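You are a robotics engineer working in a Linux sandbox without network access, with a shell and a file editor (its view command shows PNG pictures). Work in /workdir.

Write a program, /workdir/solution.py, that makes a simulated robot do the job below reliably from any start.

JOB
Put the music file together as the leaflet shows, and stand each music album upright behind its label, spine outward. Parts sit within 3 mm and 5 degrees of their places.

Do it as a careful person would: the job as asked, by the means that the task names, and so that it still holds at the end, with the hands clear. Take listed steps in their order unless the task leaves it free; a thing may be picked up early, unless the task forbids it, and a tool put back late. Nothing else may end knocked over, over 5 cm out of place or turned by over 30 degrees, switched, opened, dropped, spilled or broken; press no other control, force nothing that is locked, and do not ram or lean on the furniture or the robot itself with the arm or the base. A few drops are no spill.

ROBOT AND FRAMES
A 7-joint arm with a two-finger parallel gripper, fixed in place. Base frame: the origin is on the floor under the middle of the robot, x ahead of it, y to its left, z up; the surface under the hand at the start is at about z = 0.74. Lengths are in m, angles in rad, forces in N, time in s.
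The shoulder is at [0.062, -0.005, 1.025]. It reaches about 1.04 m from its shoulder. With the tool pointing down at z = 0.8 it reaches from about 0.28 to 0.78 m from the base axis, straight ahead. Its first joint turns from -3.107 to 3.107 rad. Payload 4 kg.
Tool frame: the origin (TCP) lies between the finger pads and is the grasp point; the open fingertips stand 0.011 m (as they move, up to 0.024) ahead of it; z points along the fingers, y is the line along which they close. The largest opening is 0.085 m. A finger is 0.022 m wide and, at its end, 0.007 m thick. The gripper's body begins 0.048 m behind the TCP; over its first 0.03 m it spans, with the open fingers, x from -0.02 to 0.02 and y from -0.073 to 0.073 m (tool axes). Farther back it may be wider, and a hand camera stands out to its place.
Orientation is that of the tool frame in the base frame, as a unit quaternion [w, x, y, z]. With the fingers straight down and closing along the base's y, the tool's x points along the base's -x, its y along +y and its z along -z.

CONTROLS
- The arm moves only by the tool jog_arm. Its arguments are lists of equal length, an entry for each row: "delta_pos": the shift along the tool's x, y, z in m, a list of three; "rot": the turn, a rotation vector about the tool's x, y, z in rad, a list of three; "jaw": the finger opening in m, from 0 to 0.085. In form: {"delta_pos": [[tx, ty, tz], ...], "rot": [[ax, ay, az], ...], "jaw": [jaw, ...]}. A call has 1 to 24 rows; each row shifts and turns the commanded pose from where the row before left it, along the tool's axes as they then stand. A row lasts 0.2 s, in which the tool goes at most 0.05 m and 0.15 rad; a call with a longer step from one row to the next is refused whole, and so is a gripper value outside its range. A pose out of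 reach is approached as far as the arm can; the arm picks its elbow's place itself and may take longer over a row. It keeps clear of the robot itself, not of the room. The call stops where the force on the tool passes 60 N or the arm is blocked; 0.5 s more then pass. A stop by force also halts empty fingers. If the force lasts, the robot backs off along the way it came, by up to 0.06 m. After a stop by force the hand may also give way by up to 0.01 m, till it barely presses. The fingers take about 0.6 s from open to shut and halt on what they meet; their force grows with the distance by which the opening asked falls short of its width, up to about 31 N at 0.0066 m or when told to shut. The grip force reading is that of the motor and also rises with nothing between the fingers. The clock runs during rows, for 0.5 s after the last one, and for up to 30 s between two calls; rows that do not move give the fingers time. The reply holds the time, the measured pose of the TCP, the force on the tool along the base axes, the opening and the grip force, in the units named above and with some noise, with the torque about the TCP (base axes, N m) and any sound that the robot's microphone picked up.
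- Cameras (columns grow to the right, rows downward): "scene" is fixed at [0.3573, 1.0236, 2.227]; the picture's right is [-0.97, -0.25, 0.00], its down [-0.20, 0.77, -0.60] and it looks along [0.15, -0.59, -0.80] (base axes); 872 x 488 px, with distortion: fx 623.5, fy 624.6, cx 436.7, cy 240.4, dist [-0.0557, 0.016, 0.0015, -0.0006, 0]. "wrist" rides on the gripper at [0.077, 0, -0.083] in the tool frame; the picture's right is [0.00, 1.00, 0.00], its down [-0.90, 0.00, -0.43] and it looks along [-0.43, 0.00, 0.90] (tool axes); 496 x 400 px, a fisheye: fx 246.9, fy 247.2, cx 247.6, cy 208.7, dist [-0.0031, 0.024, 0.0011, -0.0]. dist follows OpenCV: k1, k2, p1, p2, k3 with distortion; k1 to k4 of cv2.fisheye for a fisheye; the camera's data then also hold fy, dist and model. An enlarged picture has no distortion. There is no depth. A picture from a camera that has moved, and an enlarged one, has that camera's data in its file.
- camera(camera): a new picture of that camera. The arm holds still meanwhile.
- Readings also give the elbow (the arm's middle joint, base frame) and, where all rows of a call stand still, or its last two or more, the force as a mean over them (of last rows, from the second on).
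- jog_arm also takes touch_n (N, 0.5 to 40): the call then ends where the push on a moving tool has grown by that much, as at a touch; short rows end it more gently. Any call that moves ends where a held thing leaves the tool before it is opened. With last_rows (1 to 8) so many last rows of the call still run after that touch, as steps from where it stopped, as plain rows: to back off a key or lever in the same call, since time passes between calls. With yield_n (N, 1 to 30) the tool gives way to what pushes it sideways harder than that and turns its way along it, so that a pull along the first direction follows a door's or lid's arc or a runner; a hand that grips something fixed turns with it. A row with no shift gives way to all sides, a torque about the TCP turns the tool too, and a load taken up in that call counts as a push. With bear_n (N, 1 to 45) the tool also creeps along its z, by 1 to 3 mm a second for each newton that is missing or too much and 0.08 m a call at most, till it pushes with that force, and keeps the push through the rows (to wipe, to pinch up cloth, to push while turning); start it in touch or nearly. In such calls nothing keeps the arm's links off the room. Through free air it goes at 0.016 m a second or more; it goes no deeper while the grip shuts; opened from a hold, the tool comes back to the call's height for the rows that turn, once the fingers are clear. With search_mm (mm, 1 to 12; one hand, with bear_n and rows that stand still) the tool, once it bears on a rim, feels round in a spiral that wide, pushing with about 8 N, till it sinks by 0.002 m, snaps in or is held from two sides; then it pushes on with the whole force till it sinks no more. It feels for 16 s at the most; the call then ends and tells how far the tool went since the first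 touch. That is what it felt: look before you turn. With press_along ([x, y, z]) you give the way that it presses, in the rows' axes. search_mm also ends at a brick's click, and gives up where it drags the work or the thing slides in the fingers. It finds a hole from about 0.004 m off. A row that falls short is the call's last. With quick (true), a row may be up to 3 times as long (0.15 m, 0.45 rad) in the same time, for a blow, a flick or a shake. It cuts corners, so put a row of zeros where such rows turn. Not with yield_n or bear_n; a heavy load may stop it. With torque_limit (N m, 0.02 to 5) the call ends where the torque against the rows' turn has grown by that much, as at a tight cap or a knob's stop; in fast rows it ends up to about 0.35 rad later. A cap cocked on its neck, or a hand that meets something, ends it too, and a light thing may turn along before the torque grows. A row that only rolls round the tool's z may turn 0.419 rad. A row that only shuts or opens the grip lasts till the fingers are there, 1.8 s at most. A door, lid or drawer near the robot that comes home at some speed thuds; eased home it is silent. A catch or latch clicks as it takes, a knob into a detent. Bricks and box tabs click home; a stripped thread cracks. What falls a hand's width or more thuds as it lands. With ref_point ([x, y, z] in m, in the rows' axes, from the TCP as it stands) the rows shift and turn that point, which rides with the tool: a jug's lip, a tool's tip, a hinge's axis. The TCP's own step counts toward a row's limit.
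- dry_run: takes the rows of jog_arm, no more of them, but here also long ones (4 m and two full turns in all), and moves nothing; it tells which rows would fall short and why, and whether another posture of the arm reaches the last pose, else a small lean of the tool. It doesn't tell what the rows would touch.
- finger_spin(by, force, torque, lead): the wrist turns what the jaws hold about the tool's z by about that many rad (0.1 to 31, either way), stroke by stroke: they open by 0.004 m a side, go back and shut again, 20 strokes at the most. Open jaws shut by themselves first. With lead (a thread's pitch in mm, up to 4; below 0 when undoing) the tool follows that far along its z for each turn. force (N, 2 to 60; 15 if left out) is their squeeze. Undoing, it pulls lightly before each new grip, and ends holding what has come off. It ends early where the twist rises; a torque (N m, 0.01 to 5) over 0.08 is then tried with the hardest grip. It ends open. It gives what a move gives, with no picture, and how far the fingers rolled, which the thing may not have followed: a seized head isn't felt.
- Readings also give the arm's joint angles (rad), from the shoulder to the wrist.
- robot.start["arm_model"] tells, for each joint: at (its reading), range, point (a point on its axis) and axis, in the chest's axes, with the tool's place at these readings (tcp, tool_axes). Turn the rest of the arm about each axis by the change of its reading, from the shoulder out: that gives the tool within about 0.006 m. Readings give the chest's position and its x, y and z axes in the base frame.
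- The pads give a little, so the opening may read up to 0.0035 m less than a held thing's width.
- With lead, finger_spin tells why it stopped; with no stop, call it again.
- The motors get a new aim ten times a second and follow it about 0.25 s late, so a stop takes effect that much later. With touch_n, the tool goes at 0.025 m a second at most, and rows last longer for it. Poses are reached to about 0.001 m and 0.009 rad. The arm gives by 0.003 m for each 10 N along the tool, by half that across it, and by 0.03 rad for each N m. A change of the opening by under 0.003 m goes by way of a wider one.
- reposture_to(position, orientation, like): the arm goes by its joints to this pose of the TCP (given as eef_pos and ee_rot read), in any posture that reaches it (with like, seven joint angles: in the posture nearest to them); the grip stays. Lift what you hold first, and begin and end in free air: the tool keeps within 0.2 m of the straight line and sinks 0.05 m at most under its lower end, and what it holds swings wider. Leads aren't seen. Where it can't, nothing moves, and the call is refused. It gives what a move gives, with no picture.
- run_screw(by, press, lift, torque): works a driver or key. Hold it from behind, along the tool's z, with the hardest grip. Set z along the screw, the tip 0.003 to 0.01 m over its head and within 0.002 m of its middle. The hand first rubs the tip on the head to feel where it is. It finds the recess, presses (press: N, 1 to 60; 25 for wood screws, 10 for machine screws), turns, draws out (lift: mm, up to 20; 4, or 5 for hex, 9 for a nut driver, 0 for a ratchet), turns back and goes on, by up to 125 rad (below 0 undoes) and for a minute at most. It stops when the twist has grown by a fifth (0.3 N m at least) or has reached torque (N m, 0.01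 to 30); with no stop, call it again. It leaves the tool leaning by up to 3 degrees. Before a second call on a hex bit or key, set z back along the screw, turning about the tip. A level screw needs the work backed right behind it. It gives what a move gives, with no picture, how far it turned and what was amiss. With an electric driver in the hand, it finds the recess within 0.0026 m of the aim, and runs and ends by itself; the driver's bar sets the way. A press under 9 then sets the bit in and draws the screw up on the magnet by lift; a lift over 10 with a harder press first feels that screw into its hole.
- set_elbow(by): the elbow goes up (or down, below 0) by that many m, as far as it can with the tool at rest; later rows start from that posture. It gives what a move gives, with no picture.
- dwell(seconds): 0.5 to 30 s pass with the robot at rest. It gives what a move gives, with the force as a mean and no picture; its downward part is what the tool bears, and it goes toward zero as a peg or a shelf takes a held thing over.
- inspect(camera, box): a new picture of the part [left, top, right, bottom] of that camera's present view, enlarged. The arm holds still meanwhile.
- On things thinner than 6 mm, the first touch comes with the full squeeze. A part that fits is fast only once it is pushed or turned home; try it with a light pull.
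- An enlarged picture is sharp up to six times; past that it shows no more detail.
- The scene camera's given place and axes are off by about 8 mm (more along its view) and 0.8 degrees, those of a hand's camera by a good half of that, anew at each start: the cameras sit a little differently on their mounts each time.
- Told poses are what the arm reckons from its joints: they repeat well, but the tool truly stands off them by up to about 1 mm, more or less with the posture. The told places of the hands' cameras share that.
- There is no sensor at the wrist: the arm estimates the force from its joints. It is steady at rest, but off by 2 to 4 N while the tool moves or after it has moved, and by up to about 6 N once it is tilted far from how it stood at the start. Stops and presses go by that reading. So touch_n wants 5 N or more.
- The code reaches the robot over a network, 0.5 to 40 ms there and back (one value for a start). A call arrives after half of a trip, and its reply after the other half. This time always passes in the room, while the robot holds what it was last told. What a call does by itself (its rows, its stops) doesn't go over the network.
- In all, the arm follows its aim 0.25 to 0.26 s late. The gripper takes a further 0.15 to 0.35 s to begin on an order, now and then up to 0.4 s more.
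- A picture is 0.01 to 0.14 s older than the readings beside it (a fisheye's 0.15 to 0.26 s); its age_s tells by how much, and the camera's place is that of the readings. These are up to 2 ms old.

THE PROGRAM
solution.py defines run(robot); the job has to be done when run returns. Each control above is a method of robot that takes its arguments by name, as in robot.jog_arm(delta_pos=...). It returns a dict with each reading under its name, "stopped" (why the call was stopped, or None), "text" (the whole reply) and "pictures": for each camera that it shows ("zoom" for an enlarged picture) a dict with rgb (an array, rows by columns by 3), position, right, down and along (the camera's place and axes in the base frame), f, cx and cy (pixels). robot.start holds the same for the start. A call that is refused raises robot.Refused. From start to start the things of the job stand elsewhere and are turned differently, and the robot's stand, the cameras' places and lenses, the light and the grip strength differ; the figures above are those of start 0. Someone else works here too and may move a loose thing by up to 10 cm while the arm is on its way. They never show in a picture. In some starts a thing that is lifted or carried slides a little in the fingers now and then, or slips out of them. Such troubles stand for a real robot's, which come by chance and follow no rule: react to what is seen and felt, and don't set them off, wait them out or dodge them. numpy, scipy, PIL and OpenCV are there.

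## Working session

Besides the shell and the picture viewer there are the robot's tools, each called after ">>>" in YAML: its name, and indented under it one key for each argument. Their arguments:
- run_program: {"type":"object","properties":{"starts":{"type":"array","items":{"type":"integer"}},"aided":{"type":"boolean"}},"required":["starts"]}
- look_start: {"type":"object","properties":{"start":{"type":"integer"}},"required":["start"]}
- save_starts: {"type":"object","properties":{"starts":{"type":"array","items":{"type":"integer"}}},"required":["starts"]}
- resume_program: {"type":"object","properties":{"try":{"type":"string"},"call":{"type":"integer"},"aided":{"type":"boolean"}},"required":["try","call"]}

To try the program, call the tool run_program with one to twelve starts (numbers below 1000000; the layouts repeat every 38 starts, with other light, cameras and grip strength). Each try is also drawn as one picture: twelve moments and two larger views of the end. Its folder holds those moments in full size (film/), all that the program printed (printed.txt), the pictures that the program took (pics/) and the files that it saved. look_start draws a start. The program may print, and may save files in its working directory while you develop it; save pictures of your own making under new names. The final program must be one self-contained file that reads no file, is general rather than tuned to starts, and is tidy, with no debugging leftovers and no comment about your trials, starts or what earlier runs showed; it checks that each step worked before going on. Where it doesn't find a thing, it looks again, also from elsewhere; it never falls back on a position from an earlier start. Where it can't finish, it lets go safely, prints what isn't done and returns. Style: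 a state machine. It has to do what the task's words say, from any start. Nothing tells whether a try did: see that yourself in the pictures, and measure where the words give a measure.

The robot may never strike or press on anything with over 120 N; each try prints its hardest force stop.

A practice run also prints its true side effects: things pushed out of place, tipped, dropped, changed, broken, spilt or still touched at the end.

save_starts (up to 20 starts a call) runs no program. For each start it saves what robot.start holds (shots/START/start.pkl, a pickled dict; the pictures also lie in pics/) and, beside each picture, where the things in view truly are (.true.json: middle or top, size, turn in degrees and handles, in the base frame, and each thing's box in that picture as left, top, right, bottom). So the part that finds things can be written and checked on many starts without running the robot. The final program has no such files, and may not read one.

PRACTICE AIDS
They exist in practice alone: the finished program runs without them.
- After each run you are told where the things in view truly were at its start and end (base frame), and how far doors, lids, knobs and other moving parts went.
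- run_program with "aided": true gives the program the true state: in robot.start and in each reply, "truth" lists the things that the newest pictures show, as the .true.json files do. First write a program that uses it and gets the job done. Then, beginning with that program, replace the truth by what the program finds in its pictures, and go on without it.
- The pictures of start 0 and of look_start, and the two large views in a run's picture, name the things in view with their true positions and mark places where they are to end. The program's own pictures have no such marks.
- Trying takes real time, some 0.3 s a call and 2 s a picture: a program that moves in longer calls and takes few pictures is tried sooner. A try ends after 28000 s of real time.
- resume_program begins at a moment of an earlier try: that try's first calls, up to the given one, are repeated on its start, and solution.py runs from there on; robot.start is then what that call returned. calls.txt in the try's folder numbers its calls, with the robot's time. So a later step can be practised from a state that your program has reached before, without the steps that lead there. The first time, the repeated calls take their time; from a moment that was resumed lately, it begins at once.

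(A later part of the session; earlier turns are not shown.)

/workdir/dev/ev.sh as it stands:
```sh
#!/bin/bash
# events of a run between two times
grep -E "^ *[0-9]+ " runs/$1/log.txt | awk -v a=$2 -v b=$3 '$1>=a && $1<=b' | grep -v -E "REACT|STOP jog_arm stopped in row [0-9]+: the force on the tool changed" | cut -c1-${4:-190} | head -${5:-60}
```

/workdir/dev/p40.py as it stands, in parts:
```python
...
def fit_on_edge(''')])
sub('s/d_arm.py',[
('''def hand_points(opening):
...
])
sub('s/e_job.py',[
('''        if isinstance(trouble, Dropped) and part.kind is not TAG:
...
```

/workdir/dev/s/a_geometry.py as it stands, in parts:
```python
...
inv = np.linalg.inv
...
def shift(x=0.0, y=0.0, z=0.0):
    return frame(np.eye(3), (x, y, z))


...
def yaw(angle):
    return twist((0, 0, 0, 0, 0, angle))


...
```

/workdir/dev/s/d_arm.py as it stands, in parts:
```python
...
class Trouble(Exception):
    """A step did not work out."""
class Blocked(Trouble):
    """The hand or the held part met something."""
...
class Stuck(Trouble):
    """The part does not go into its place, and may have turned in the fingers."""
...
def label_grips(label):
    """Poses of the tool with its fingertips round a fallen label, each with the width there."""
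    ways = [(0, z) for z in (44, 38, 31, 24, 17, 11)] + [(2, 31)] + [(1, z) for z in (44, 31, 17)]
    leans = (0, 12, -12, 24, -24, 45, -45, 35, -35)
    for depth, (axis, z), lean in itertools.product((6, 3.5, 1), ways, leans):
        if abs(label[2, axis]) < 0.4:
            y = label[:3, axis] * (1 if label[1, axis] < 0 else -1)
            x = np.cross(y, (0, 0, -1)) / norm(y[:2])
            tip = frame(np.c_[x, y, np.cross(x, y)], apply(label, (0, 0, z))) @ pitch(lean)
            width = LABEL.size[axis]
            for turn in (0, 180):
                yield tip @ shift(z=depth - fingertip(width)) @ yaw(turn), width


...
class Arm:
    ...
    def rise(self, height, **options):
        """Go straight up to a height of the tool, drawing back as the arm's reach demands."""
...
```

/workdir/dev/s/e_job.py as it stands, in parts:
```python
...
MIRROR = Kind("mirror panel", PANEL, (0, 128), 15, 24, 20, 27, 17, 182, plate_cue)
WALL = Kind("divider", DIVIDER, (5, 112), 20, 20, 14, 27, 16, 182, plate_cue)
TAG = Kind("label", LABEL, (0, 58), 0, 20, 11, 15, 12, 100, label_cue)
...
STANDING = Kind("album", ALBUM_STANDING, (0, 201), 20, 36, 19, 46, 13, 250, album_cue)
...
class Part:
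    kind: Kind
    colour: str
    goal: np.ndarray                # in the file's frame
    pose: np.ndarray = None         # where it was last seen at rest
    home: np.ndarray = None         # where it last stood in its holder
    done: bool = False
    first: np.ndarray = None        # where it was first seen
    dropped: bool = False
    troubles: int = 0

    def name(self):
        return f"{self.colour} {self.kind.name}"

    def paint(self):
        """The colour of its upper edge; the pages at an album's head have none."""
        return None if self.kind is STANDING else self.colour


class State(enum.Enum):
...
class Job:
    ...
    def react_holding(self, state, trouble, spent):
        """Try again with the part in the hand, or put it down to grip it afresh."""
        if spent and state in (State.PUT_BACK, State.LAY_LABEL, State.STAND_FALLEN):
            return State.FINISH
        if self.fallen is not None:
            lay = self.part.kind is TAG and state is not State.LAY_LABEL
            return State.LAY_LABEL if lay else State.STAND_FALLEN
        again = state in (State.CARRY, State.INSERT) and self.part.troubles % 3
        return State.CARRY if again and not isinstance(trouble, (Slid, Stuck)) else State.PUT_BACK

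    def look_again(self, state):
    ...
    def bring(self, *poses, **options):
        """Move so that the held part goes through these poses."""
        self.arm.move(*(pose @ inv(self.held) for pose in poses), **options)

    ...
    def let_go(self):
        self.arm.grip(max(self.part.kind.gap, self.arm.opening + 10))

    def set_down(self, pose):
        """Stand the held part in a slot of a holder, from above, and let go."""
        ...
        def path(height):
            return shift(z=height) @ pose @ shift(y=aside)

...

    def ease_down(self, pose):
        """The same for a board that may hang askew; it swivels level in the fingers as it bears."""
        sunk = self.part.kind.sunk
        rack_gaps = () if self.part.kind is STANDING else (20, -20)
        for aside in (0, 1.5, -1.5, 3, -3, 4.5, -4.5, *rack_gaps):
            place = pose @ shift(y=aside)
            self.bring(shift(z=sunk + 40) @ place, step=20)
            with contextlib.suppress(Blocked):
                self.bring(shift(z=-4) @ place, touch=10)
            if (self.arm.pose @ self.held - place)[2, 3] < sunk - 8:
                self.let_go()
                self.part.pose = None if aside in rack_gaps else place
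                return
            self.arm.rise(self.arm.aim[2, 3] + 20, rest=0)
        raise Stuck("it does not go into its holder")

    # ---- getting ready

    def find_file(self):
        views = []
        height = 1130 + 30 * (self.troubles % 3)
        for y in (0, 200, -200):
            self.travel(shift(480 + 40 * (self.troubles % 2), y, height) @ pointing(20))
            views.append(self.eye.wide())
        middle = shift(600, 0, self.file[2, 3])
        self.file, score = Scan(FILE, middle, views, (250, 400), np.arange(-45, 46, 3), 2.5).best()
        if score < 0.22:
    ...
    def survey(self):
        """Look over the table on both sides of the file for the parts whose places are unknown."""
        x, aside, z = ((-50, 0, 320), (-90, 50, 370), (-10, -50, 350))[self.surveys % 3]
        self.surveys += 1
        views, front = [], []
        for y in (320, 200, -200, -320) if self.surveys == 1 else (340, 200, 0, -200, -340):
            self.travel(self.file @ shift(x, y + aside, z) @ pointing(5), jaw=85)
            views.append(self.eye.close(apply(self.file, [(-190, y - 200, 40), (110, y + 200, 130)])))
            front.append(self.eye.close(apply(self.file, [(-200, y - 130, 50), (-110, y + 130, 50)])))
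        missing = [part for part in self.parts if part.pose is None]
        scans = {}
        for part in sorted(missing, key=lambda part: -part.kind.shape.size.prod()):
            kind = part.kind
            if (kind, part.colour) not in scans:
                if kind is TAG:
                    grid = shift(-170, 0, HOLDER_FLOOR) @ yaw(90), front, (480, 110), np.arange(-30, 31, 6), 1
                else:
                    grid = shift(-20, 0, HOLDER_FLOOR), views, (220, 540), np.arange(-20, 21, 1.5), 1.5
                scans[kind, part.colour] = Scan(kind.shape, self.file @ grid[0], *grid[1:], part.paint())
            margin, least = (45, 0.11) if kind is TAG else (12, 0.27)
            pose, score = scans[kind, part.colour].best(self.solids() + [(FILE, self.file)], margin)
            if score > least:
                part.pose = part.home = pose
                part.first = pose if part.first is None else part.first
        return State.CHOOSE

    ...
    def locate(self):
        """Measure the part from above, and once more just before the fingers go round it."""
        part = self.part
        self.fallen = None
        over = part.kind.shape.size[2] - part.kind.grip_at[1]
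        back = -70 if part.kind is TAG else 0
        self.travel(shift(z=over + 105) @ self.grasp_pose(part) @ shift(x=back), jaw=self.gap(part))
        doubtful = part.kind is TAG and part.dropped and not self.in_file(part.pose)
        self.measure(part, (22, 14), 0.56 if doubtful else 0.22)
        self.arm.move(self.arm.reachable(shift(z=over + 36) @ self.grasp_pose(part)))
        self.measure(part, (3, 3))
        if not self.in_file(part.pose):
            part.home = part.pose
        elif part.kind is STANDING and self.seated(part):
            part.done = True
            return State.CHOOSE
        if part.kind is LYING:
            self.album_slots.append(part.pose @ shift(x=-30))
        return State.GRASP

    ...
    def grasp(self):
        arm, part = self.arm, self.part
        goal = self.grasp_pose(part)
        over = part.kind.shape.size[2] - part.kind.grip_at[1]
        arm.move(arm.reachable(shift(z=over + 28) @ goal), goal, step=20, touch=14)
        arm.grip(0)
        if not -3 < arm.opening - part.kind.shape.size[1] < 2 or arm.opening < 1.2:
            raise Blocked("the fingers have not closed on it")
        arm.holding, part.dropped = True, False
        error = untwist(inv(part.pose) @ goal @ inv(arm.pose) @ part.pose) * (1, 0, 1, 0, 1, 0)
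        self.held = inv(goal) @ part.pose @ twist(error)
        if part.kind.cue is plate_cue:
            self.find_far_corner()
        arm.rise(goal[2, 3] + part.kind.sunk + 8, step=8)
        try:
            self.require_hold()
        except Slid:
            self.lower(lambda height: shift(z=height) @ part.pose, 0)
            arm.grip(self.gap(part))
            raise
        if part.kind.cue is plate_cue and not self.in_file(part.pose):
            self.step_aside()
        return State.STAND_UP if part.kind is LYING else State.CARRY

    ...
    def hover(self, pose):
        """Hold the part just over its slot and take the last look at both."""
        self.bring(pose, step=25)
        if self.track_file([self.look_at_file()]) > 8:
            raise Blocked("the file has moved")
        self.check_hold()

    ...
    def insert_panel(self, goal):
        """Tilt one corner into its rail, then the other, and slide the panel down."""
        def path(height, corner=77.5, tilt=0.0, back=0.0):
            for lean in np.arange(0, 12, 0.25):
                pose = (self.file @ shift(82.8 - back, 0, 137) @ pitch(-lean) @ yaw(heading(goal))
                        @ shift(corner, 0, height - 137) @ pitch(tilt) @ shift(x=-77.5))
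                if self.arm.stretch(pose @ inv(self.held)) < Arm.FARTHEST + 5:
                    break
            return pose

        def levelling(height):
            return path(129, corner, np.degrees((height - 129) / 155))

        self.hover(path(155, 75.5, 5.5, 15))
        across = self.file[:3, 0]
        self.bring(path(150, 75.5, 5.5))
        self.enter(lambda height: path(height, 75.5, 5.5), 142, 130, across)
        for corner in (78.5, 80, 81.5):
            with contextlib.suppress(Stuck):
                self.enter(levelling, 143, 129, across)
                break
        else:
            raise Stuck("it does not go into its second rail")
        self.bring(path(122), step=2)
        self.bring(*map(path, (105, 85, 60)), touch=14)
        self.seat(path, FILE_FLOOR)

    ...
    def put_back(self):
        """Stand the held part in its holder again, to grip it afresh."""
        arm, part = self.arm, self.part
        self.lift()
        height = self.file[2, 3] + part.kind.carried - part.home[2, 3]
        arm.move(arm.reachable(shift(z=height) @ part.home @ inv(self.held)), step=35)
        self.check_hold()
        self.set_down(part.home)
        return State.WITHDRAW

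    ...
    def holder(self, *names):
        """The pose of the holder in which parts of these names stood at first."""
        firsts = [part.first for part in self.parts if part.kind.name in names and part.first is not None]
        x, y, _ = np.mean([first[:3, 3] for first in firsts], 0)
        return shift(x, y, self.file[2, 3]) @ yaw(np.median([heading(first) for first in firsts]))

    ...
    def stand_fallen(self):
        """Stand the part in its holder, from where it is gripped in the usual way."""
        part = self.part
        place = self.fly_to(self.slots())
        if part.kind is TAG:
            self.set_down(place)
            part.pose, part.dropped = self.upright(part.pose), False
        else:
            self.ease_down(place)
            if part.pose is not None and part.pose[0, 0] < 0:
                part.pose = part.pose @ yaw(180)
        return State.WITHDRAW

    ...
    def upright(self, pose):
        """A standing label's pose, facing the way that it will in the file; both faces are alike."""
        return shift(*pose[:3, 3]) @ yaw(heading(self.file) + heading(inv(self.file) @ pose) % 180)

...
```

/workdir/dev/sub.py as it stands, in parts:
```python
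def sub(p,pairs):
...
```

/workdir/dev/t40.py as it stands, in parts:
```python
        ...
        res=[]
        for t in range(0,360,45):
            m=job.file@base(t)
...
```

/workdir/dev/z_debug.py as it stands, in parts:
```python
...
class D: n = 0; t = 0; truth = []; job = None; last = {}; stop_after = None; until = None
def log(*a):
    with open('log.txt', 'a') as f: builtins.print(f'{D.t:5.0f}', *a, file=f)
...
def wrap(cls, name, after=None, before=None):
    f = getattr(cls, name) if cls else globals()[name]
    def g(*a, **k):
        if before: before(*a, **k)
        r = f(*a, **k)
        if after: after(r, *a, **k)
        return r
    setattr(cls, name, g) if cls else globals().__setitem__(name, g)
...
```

```bash
cd /workdir/dev; python3 - <<'EOF'
from sub import sub
sub('s/d_arm.py',[(("    leans = (0, 12, -12","        if abs(label[2, axis])"),'''    bites = [(depth, lean) for depth in (6, 3.5, 1) for lean in (0, 12, -12, 24, -24, 45, -45, 35, -35)]
    bites += [(1 - 11 * np.tan(np.radians(abs(lean))), lean) for lean in (12, -12, 24, -24)]
    for (depth, lean), (axis, z) in itertools.product(bites, ways):
''')])
EOF
sed -n '/^def label_grips/,/^def board/p' s/d_arm.py; sed -i 's/for x,y in ((-185,100).*/for x,y in ((-150,0),(-130,-10),(-118,-10),(-105,40),(-60,125),(-115,200)):/; s/range(0,360,45)/range(0,360,30)/' t40.py; time python3 t40.py 037_start111 90 111
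```

```text
def label_grips(label):
    """Poses of the tool with its fingertips round a fallen label, each with the width there."""
    ways = [(0, z) for z in (44, 38, 31, 24, 17, 11)] + [(2, 31)] + [(1, z) for z in (44, 31, 17)]
    bites = [(depth, lean) for depth in (6, 3.5, 1) for lean in (0, 12, -12, 24, -24, 45, -45, 35, -35)]
    bites += [(1 - 11 * np.tan(np.radians(abs(lean))), lean) for lean in (12, -12, 24, -24)]
    for (depth, lean), (axis, z) in itertools.product(bites, ways):
        if abs(label[2, axis]) < 0.4:
            y = label[:3, axis] * (1 if label[1, axis] < 0 else -1)
            x = np.cross(y, (0, 0, -1)) / norm(y[:2])
            tip = frame(np.c_[x, y, np.cross(x, y)], apply(label, (0, 0, z))) @ pitch(lean)
            width = LABEL.size[axis]
            for turn in (0, 180):
                yield tip @ shift(z=depth - fingertip(width)) @ yaw(turn), width


def board_grips(shape):
-150 0 flat ne   ee   ee   ee   ee   ee   ne   eee  ee   ee   ee   eee 
-150 0 edge nee  f    fee  fee  f    f    nee  fee  fee  fee  fee  fee 
-130 -10 flat ne   X    ee   ee   ee   X    ne   X    eee  ee   eee  X   
-130 -10 edge nee  f    f    fee  f    f    nee  nee  fee  fee  fee  nee 
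-118 -10 flat ne   -    -    -    -    -    ne   -    -    -    -    -   
-118 -10 edge nee  X    -    -    -    X    nee  X    -    -    -    X   
-105 40 flat ne   -    -    -    -    -    ne   -    -    -    -    -   
-105 40 edge nee  -    -    -    -    -    nee  -    -    -    -    -   
-60 125 flat ee   ee   ne   ne   ne   eee  ee   ee   ee   ne   ne   ee  
-60 125 edge f    f    f    nee  nee  fee  fee  fee  fee  nee  nee  f   
-115 200 flat ne   -    -    -    -    -    ne   -    -    -    -    -   
-115 200 edge nee  -    -    -    -    fee  nee  -    -    -    -    f   
real	6m35.878s
user	6m34.006s
sys	0m0.179s
```

```bash
cd /workdir/dev; python3 - <<'EOF'
from sub import sub
sub('s/d_arm.py',[(("    bites = [(depth, lean)","            y = label[:3, axis]"),'''    leans = (0, 12, -12, 24, -24, 45, -45, 35, -35)
    for depth, (axis, z), lean in itertools.product((6, 3.5, 1, -1.4, -3.9), ways, leans):
        corner = depth + 11 * np.tan(np.radians(abs(lean)))     # of the pads, past the label's middle
        if abs(label[2, axis]) < 0.4 and corner > 0.9:
''')])
EOF
cat > x/r7.py <<'EOF'
def stop(job): D.until = lambda j, s: s.name == 'CHOOSE' and j.part.done
def stop2(job): D.until = lambda j, s: s.name == 'CHOOSE' and j.part.done or j.part.troubles > 2
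def lost(job): job.arm.holding = False; job.arm.jaw = 20; job.part.pose = None; job.part.dropped = True
def truthlog(job):
    wrap(Job, 'check_hold', lambda r, j: log('   TRUE', [(t['name'], t['centre'], t.get('yaw'), t.get('tilt')) for t in D.truth if t['name'] in ('mirror panel', 'music file')]))
RESUME = [('037_start107', 434, 128, 'INSERT', stop2, truthlog), ('037_start111', 340, 83, 'SEARCH_LABEL', stop, lost)]
EOF
./build.sh "$(cat x/r7.py)"
```

```text
2192 solution.py
```

>>> resume_program:
  try: "037_start107"
  call: 434
  aided: true

```text
start 107: the program ran to its end; ended at 657 s after 71 calls; force stops 0; side effects: file mirror is still touched; picture: runs/039_start107/film.png
truly, at the start (base frame, m): mirror panel middle [0.635, 0.438, 0.833], turned 0.0 degrees; file divider middle [0.635, 0.399, 0.815], turned -90.0 degrees; file divider middle [0.635, 0.359, 0.815], turned -90.0 degrees; file divider middle [0.635, 0.319, 0.815], turned -90.0 degrees; file divider middle [0.635, 0.279, 0.815], turned -90.0 degrees; file label middle [0.47, 0.312, 0.784], turned -90.0 degrees; music album middle [0.605, -0.165, 0.827], turned -90.0 degrees; file label middle [0.47, 0.456, 0.784], turned -90.0 degrees; music album middle [0.605, -0.257, 0.827], turned -90.0 degrees; file label middle [0.47, 0.264, 0.784], turned -90.0 degrees; music album middle [0.605, -0.119, 0.827], turned -90.0 degrees; file label middle [0.47, 0.408, 0.784], turned -90.0 degrees; music album middle [0.605, -0.211, 0.827], turned -90.0 degrees; file label middle [0.47, 0.36, 0.784], turned -90.0 degrees; music album middle [0.605, -0.073, 0.827], turned -90.0 degrees; book block middle [0.605, -0.165, 0.772], turned -90.0 degrees
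truly, at the end (base frame, m): mirror panel middle [0.711, 0.139, 0.93], turned 97.0 degrees; file divider middle [0.634, 0.391, 0.815], turned -89.0 degrees; file divider middle [0.634, 0.353, 0.815], turned -89.0 degrees; file divider middle [0.635, 0.313, 0.815], turned -89.0 degrees; file divider middle [0.636, 0.273, 0.815], turned -89.0 degrees; file label middle [0.47, 0.312, 0.784], turned -90.0 degrees; music album middle [0.605, -0.165, 0.827], turned -90.0 degrees; file label middle [0.47, 0.456, 0.784], turned -90.0 degrees; music album middle [0.605, -0.257, 0.827], turned -90.0 degrees; file label middle [0.47, 0.264, 0.784], turned -90.0 degrees; music album middle [0.605, -0.119, 0.827], turned -90.0 degrees; file label middle [0.47, 0.408, 0.784], turned -90.0 degrees; music album middle [0.605, -0.211, 0.827], turned -90.0 degrees; file label middle [0.47, 0.36, 0.784], turned -90.0 degrees; music album middle [0.605, -0.073, 0.827], turned -90.0 degrees; music file middle [0.631, 0.114, 0.825], turned -83.0 degrees
603 insert (copper mirror panel): stopped in row 3: the force on the tool changed by as much as was asked; the commanded pose now lies on the row's line, as far along as the tool got
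629 insert (copper mirror panel): stopped in row 3: the force on the tool changed by as much as was asked; the commanded pose now lies on the row's line, as far along as the tool got
657 insert (copper mirror panel): stopped in row 3: the force on the tool changed by as much as was asked; the commanded pose now lies on the row's line, as far along as the tool got
```

>>> resume_program:
  try: "037_start111"
  call: 340
  aided: true

```text
start 111: the program ran to its end; ended at 739 s after 119 calls; force stops 0; side effects: none; picture: runs/040_start111/film.png
truly, at the start (base frame, m): mirror panel middle [0.635, 0.288, 0.833], turned 0.0 degrees; file divider middle [0.635, 0.248, 0.815], turned -90.0 degrees; file divider middle [0.635, 0.208, 0.815], turned -90.0 degrees; file divider middle [0.635, 0.168, 0.815], turned -90.0 degrees; file divider middle [0.635, 0.128, 0.815], turned -90.0 degrees; file label middle [0.47, 0.162, 0.784], turned -90.0 degrees; music album middle [0.605, -0.315, 0.827], turned -90.0 degrees; file label middle [0.47, 0.306, 0.784], turned -90.0 degrees; music album middle [0.605, -0.407, 0.827], turned -90.0 degrees; file label middle [0.47, 0.114, 0.784], turned -90.0 degrees; music album middle [0.605, -0.269, 0.827], turned -90.0 degrees; file label middle [0.47, 0.258, 0.784], turned -90.0 degrees; music album middle [0.605, -0.361, 0.827], turned -90.0 degrees; file label middle [0.47, 0.21, 0.784], turned -90.0 degrees; music album middle [0.605, -0.223, 0.827], turned -90.0 degrees; label strip middle [0.47, 0.21, 0.757], turned 0.0 degrees
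truly, at the end (base frame, m): mirror panel middle [0.707, -0.05, 0.839], turned -90.0 degrees; file divider middle [0.624, -0.066, 0.821], turned -90.0 degrees; file divider middle [0.625, -0.098, 0.821], turned -90.0 degrees; file divider middle [0.625, -0.002, 0.821], turned -90.0 degrees; file divider middle [0.626, -0.034, 0.821], turned -90.0 degrees; file label middle [0.469, 0.162, 0.784], turned -89.0 degrees; music album middle [0.605, -0.315, 0.827], turned -90.0 degrees; file label middle [0.539, -0.018, 0.826], turned -90.0 degrees; music album middle [0.605, -0.407, 0.827], turned -90.0 degrees; file label middle [0.47, 0.114, 0.784], turned -89.0 degrees; music album middle [0.605, -0.269, 0.827], turned -90.0 degrees; file label middle [0.539, -0.082, 0.826], turned -90.0 degrees; music album middle [0.605, -0.361, 0.827], turned -90.0 degrees; file label middle [0.467, 0.21, 0.784], turned -88.0 degrees; music album middle [0.605, -0.223, 0.827], turned -90.0 degrees; music file middle [0.624, -0.05, 0.818], turned -90.0 degrees
```

```bash
cd /workdir; dev/ev.sh 039_start107 0 700 260 60; dev/ev.sh 040_start111 0 800 170 60 | grep -E "plan|fallen|picked|lower|place|verify"
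```

```text
  579 INSERT copper mirror panel [-0.1  0.9 -0.4  0.6  0.1  1.7  1.4] 
  580    file v2 scan None fit [1.0] [626.2 104.7 747.2   2.8] err [ 0.2  0.7 -0.3] tyaw -87.0 tilt 0
  580    sag v3 [-0.8, 0.54]
  580    hold v3 scan None fit [0.75] grip [  0.7   0.  127.8] err [ 0.4 -1.8  6.8] tyaw 93.0 tilt 5
  580    TRUE [('mirror panel', [0.693, 0.116, 0.983], 93.0, 5), ('music file', [0.626, 0.104, 0.818], -87.0, 0)]
  590    feel 142 6.4 5.4 6.1 6.6 7.5 7.6 7.6
  599    feel 143 7.3 6.6 6.3 5.2 6.0 5.8 4.7 5.6
  603 PRINT insert (copper mirror panel): stopped in row 3: the force on the tool changed by as much as was asked; the commanded pose now lies on the row's line, as far along as the tool got
  603 CARRY copper mirror panel [-0.1  1.  -0.4  0.6  0.1  1.6  1.4] 
  606    file v4 scan None fit [0.9] [627.3 104.4 747.1   3.7] err [-0.7  0.4 -0.4] tyaw -86.0 tilt 0
  606    sag v5 [-5.0, 0.16]
  606    hold v5 scan None fit [0.32] grip [  0.8  -0.3 137. ] err [  0.6 -23.9  -7. ] tyaw 92.0 tilt 35
  606    TRUE [('mirror panel', [0.678, 0.131, 1.007], 92.0, 35), ('music file', [0.628, 0.104, 0.818], -86.0, 0)]
  606 INSERT copper mirror panel [-0.1  0.9 -0.4  0.6  0.1  1.7  1.4] 
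  607    file v6 scan None fit [0.99] [627.3 103.9 746.9   3.6] err [-0.7 -0.1 -0.6] tyaw -86.0 tilt 0
  607    sag v7 [-4.0, 0.17]
  607    hold v7 scan None fit [0.4] grip [  1.1  -0.2 133. ] err [  1.8 -24.2  -0.9] tyaw 94.0 tilt 30
  607    TRUE [('mirror panel', [0.693, 0.139, 0.994], 94.0, 30), ('music file', [0.628, 0.104, 0.818], -86.0, 0)]
  616    feel 142 0.8 0.5 0.8 0.7 -0.4 -0.9 -0.7
  625    feel 143 -0.4 -0.1 0.1 0.2 -0.3 0.2 -0.8 0.2
  629 PRINT insert (copper mirror panel): stopped in row 3: the force on the tool changed by as much as was asked; the commanded pose now lies on the row's line, as far along as the tool got
  629 CARRY copper mirror panel [-0.1  1.  -0.4  0.6  0.1  1.6  1.5] 
  632    file v8 scan 0.57 fit [0.25, 0.97] [630.9 107.1 747.2   6.5] err [-0.1  0.1 -0.3] tyaw -84.0 tilt 0
  632    sag v9 [-9.62, 0.18]
  632    hold v9 scan None fit [0.45] grip [  1.1  -0.5 125.8] err [  1.7 -27.8  -0.9] tyaw 93.0 tilt 45
  632    TRUE [('mirror panel', [0.678, 0.135, 1.017], 93.0, 45), ('music file', [0.631, 0.107, 0.818], -84.0, 0)]
  632 INSERT copper mirror panel [-0.1  0.9 -0.4  0.5  0.1  1.7  1.4] 
  634    file v10 scan None fit [1.0] [630.9 107.2 747.4   6.4] err [-0.1  0.2 -0.1] tyaw -84.0 tilt 0
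  634    sag v11 [-3.4, 0.08]
  634    hold v11 scan None fit None grip [  1.1  -0.5 125.8] err [  2.6 -28.2   1.3] tyaw 97.0 tilt 40
  634    TRUE [('mirror panel', [0.695, 0.149, 0.988], 97.0, 40), ('music file', [0.631, 0.107, 0.818], -84.0, 0)]
  644    feel 142 0.1 0.3 0.8 -0.1 -0.5 0.1 -0.5
  653    feel 143 0.2 -0.5 -0.3 0.8 -0.1 -1.6 -1.2 -0.6
  657 PRINT insert (copper mirror panel): stopped in row 3: the force on the tool changed by as much as was asked; the commanded pose now lies on the row's line, as far along as the tool got
  657 END mirror panel [0.711, 0.139, 0.93] 97.0 47
  657 END file divider [0.634, 0.391, 0.815] -89.0 3
  657 END file divider [0.634, 0.353, 0.815] -89.0 0
  657 END file divider [0.635, 0.313, 0.815] -89.0 0
  657 END file divider [0.636, 0.273, 0.815] -89.0 0
  657 END file label [0.47, 0.312, 0.784] -90.0 0
  657 END music album [0.605, -0.165, 0.827] -90.0 90
  657 END file label [0.47, 0.456, 0.784] -90.0 0
  657 END music album [0.605, -0.257, 0.827] -90.0 90
  657 END file label [0.47, 0.264, 0.784] -90.0 0
  657 END music album [0.605, -0.119, 0.827] -90.0 90
  657 END file label [0.47, 0.408, 0.784] -90.0 0
  657 END music album [0.605, -0.211, 0.827] -90.0 90
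  657 END file label [0.47, 0.36, 0.784] -90.0 0
  657 END music album [0.605, -0.073, 0.827] -90.0 90
  657 END music file [0.631, 0.114, 0.825] -83.0 6
  541    fallen top [0.01, -1.0, -0.01] tilt 90 x [0.0, 0.01, -1.0] err [-0.4  0.8  1.2] tyaw 159.0 tilt 90
  541    plan LAY_LABEL 62.0 tip [ 5.9  1.2 31. ] z [0.21, 0.01, -0.98] x [-0.98, -0.01, -0.21]
  555    picked 62.0 [-0.1  0.6  0.1  2.1 -0.3  0.3 -2.7]
  567    place [ 10.7 208.   42.5] [ 0.4  0.7  0.   1.4  0.1  0.8 -0.4]
  572    lower 0.9 F [-0.5 -2.   2.7]
  636    fallen top [-0.02, 1.0, 0.01] tilt 89 x [1.0, 0.02, -0.01] err [-0.5  0.9  2.2] tyaw 0.0 tilt 90
  636    plan STAND_FALLEN 24.0 tip [-0.   0.7 23.3] z [0.01, -0.71, -0.71] x [0.01, -0.71, 0.71]
  664    picked 23.9 [ 0.6  1.3  0.   0.6  0.6  1.7 -2.3]
  682    place [-155.1  355.7    6.4] [1.1 0.6 0.1 2.2 1.7 0.6 0.6]
  695    lower 0.5 F [-0.8 -0.6  4.4]
  739    verify red label v23 scan 0.21 fit [0.99, 0.88, 0.71] [-0.1 -0.3  0.3  0.   0.1 -0.1] True err [0.4 1.4 0.9] tyaw -90.0 tilt 0
```

View /workdir/runs/039_start107/film.png

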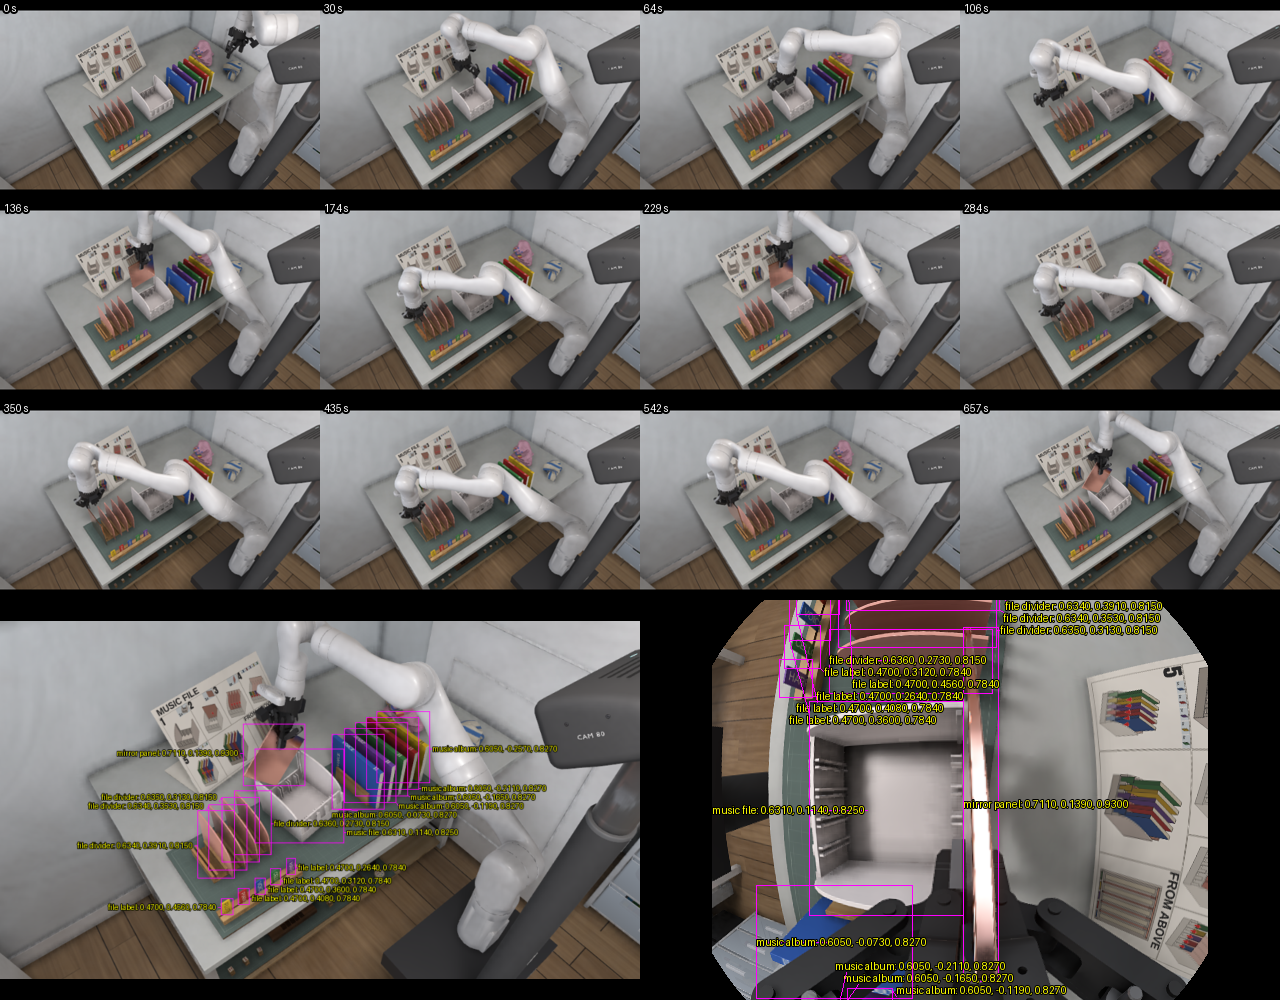

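```bash
cd /workdir/dev; python3 - <<'EOF'
from sub import sub
sub('s/e_job.py',[
('''            return path(129, corner, np.degrees((height - 129) / 155))
''','''            slope = max(0, height - 131) / 155
            return path(min(height, 131), push - 10 * slope, np.degrees(slope))
'''),
("        for corner in (78.5, 80, 81.5):\n","        for push in (79.2, 80.5, 82):       # lightly against the first rail's wall, to clear the other\n"),
('''"""Tilt one corner into its rail, then the other, and slide the panel down."""''','''"""Tilt one corner into its rail, level the panel into the other, and slide it down."""'''),
('''    dropped: bool = False
''','''    handled: bool = False
    dropped: bool = False
'''),
('''    def paint(self):''','''    def stands_at(self, pose):
        """Note its pose in the holder. Once it has been handled, its top may lean off its slot."""
        lean = (inv(pose) @ self.home)[1, 3] if self.handled else 0
        self.pose, self.home = pose, pose @ shift(y=lean if abs(lean) < 12 else 0)

    def paint(self):'''),
("                part.pose = part.home = pose\n","                part.stands_at(pose)\n"),
("            part.home = part.pose\n        elif","            part.stands_at(part.pose)\n        elif"),
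("        arm.holding, part.dropped = True, False\n","        arm.holding, part.handled, part.dropped = True, True, False\n"),
('''        again = state in (State.CARRY, State.INSERT) and self.part.troubles % 3
        return State.CARRY if again and not isinstance(trouble, (Slid, Stuck)) else State.PUT_BACK
''','''        askew = isinstance(trouble, (Slid, Stuck)) or state is State.INSERT and isinstance(trouble, Blocked)
        again = state in (State.CARRY, State.INSERT) and self.part.troubles % 3
        return State.CARRY if again and not askew else State.PUT_BACK
'''),
('raise Blocked("the file has moved")','raise Trouble("the file has moved")'),
(("    def ease_down(self, pose):","    # ---- getting ready"),'''    def ease_down(self, pose):
        """The same for a board that may hang askew; it swivels level in the fingers as it bears."""
        def bear():
            with contextlib.suppress(Blocked):
                self.bring(shift(z=-4) @ place, touch=10)
            return (self.arm.pose @ self.held - place)[2, 3]

        part, sunk = self.part, self.part.kind.sunk
        rack_gap = np.copysign(20, (inv(pose) @ self.holder(MIRROR.name, WALL.name))[1, 3])
        for aside in (0, 4, -4, 0 if part.kind is STANDING else rack_gap):
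            place = pose @ shift(y=aside)
            self.bring(shift(z=sunk + 40) @ place, step=20)
            over = bear()
            if over > sunk - 8:
                self.bring(*(place @ shift(0, y, over - 1.5) for y in (2.5, 2.5, -2.5, -2.5, 0)), step=1.3)
                over = bear()
            if over <= sunk - 8:
                self.let_go()
                part.pose, part.home = place, pose
                if aside == rack_gap:
                    part.pose, part.dropped = None, True
                return
            self.arm.rise(self.arm.aim[2, 3] + 20, rest=0)
        raise Stuck("it does not go into its holder")

'''),
('''        self.set_down(part.home)
''','''        (self.set_down if part.kind is TAG else self.ease_down)(part.home)
'''),
('''            part.pose, part.dropped = self.upright(part.pose), False
        else:''','''            part.pose, part.home, part.dropped = self.upright(part.pose), self.upright(place), False
        else:'''),
('''            if part.pose is not None and part.pose[0, 0] < 0:
                part.pose = part.pose @ yaw(180)
''','''            if part.pose is not None and part.pose[0, 0] < 0:
                part.pose, part.home = part.pose @ yaw(180), part.home @ yaw(180)
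'''),
])
EOF
./build.sh final; python3 lint.py; cd ..; dev/ev.sh 037_start110 120 150 150 14; dev/ev.sh 037_start108 930 990 170 22;  dev/ev.sh 037_start105 476 700 150 60 | grep -E "plan|fallen|picked|lower|place|PRINT"
```

```text
2059 solution.py
undefined set()
once []
attrs set()
long []
  121    measure v23 scan 0.34 fit [0.59] [666.4 337.3 753.2  -4. ] 
  122    measure v24 scan 0.25 fit [0.5] [663.3 336.9 753.2  -3.9] 
  122 GRASP copper mirror panel [ 0.6  0.9  0.   0.9  0.2  1.2 -0.7] 
  127    sag v25 [13.6, 0.04]
  129    sag v26 [29.8, 0.04]
  129    hold v26 scan None fit None grip [ -0.2   0.  128.2] 
  134    lower -0.2 F [ 0.4 -0.8  1.7]
  135 PRINT grasp (copper mirror panel): it does not show in the fingers as it should
  135 WITHDRAW copper mirror panel [ 0.6  0.9  0.   1.   0.2  1.  -0.7] 
  137 LOCATE copper mirror panel [ 0.6  0.9  0.   0.9  0.1  1.2 -0.7] 
  140    measure v27 scan 0.37 fit [0.84] [685.  329.8 753.2  -2.8] 
  142    measure v28 scan 0.37 fit [0.71] [686.1 331.3 753.2  -3.2] 
  142 GRASP copper mirror panel [ 0.6  0.9  0.   0.8  0.1  1.2 -0.6] 
  147    sag v29 [7.0, 0.5]
  935    file v150 scan 0.32 fit [0.63, 0.63] [575.4  48.5 747.8  -0.2] 
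  935    sag v151 [2.8, 0.32]
  935    hold v151 scan None fit [1.0] grip [  0.2   0.1 203.4] 
  935 INSERT green album [ 0.   0.  -0.3  1.4  0.1  1.4 -0.4] 
  947    lower 5.6 F [0.1 0.9 0.3]
  947    sag v152 [4.2, 0.53]
  947    hold v152 scan None fit [0.8] grip [  0.1   0.2 207.6] 
  950 CHECK green album [ 0.1  0.4 -0.3  1.6  0.3  0.8 -0.5] 
  954    file v154 scan 0.31 fit [0.59, 0.6] [575.3  48.5 747.2  -0.1] 
  954    verify green album v154 scan 0.65 fit [1.0, 1.0, 0.52] [ 3.8 -1.4 -0.6 -0.   0.1 -0.1] False 
  954 PRINT check (green album): it does not sit in its place
  954 WITHDRAW green album [ 0.  -0.  -0.6  2.   0.7  0.7 -1.1] 
  956 LOCATE green album [ 0.  -0.  -0.6  2.   0.7  0.7 -1.1] 
  960    measure v155 scan 0.89 fit [1.0] [580.6 111.2 758.5  -0.3] 
  962    measure v156 scan 0.57 fit [1.0] [580.4 111.6 758.5  -0.3] 
  962 GRASP green album [ 0.3  0.3 -0.   1.6  0.1  0.8 -0.3] 
  968    sag v157 [0.64, 0.33]
  968    hold v157 scan None fit [0.9] grip [ -0.4   0.2 201.8] 
  968 CARRY green album [ 0.3  0.3 -0.   1.6  0.1  0.9 -0.3] 
  974    file v158 scan 0.33 fit [0.62, 0.62] [575.5  48.6 747.6  -0.2] 
  974    sag v159 [1.4, 0.31]
  974    hold v159 scan None fit [1.0] grip [ -0.4   0.2 203.2] 
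  476 PRINT locate (red label): it is not where it was
  531    fallen top [0.31, -0.01, 0.95] tilt 18 x [-0.02, -1.0, 0.0] 
  531    plan STAND_FALLEN 24.0 tip [ 0.   0.8 23.4] z [0.57, -0.01, -0.82] x [0.82, -0.02, 0.57]
  552    picked 24.3 [-0.4  0.6 -0.3  2.4 -0.2 -0.5  0.4]
  552 PRINT stand_fallen (red label): the hand has no room to put it down
  565    place [ 99.3 258.4  32.5] [0.6 0.8 0.2 1.6 0.6 0.3 2.1]
  571    lower 1.4 F [ 2.5 -0.3  1.5]
  602    fallen top [-1.0, 0.02, 0.01] tilt 90 x [0.02, 1.0, -0.0] 
  602    plan STAND_FALLEN 24.0 tip [-0.   4.2 39.8] z [0.71, -0.01, -0.71] x [0.71, -0.01, 0.71]
  626    picked 23.9 [ 1.1  1.   0.8  1.8  0.9 -0.2 -1.8]
  642    place [-118.8  355.6    6.3] [1.1 0.6 0.1 1.9 1.4 0.6 0.9]
  656    lower 0.9 F [ 2.8 -2.1 -0.4]
```

```bash
cd /workdir; ls; ls dev dev/s; wc -l solution.py dev/s/*.py; cat dev/build.sh
```

```text
dev
pics
runs
shots
solution.py
start0
dev:
ba0.py
base.py
build.sh
cal0.npy
ev.sh
held018.pk
kin.py
lint.py
meas.pkl
measure.py
mon.sh
mont.py
ortho.py
p1.py
p40.py
s
s018
s019
s032
s035
s036
sl.sh
sub.py
t.py
t1.py
t10.py
t11.py
t12.py
t13.py
t14.py
t15.py
t16.py
t17.py
t18.py
t19.py
t2.py
t20.py
t21.py
t22.py
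t23.py
t24.py
t25.py
t26.py
t27.py
t28.py
t29.py
t3.py
t30.py
t31.py
t32.py
t4.py
t40.py
t5.py
t6.py
t7.py
t8.py
t9.py
x
z_debug.py

dev/s:
a_geometry.py
b_shapes.py
c_vision.py
d_arm.py
e_job.py
  2059 solution.py
    81 dev/s/a_geometry.py
   175 dev/s/b_shapes.py
   526 dev/s/c_vision.py
   267 dev/s/d_arm.py
  1010 dev/s/e_job.py
  4118 total
#!/bin/bash
cd /workdir; cat dev/s/[a-e]_*.py > solution.py
if [ "$1" != final ]; then cat dev/z_debug.py >> solution.py; [ -n "$1" ] && echo "$1" >> solution.py; fi
python3 -c "exec(compile(open('solution.py').read(),'solution.py','exec'))" && wc -l solution.py
```

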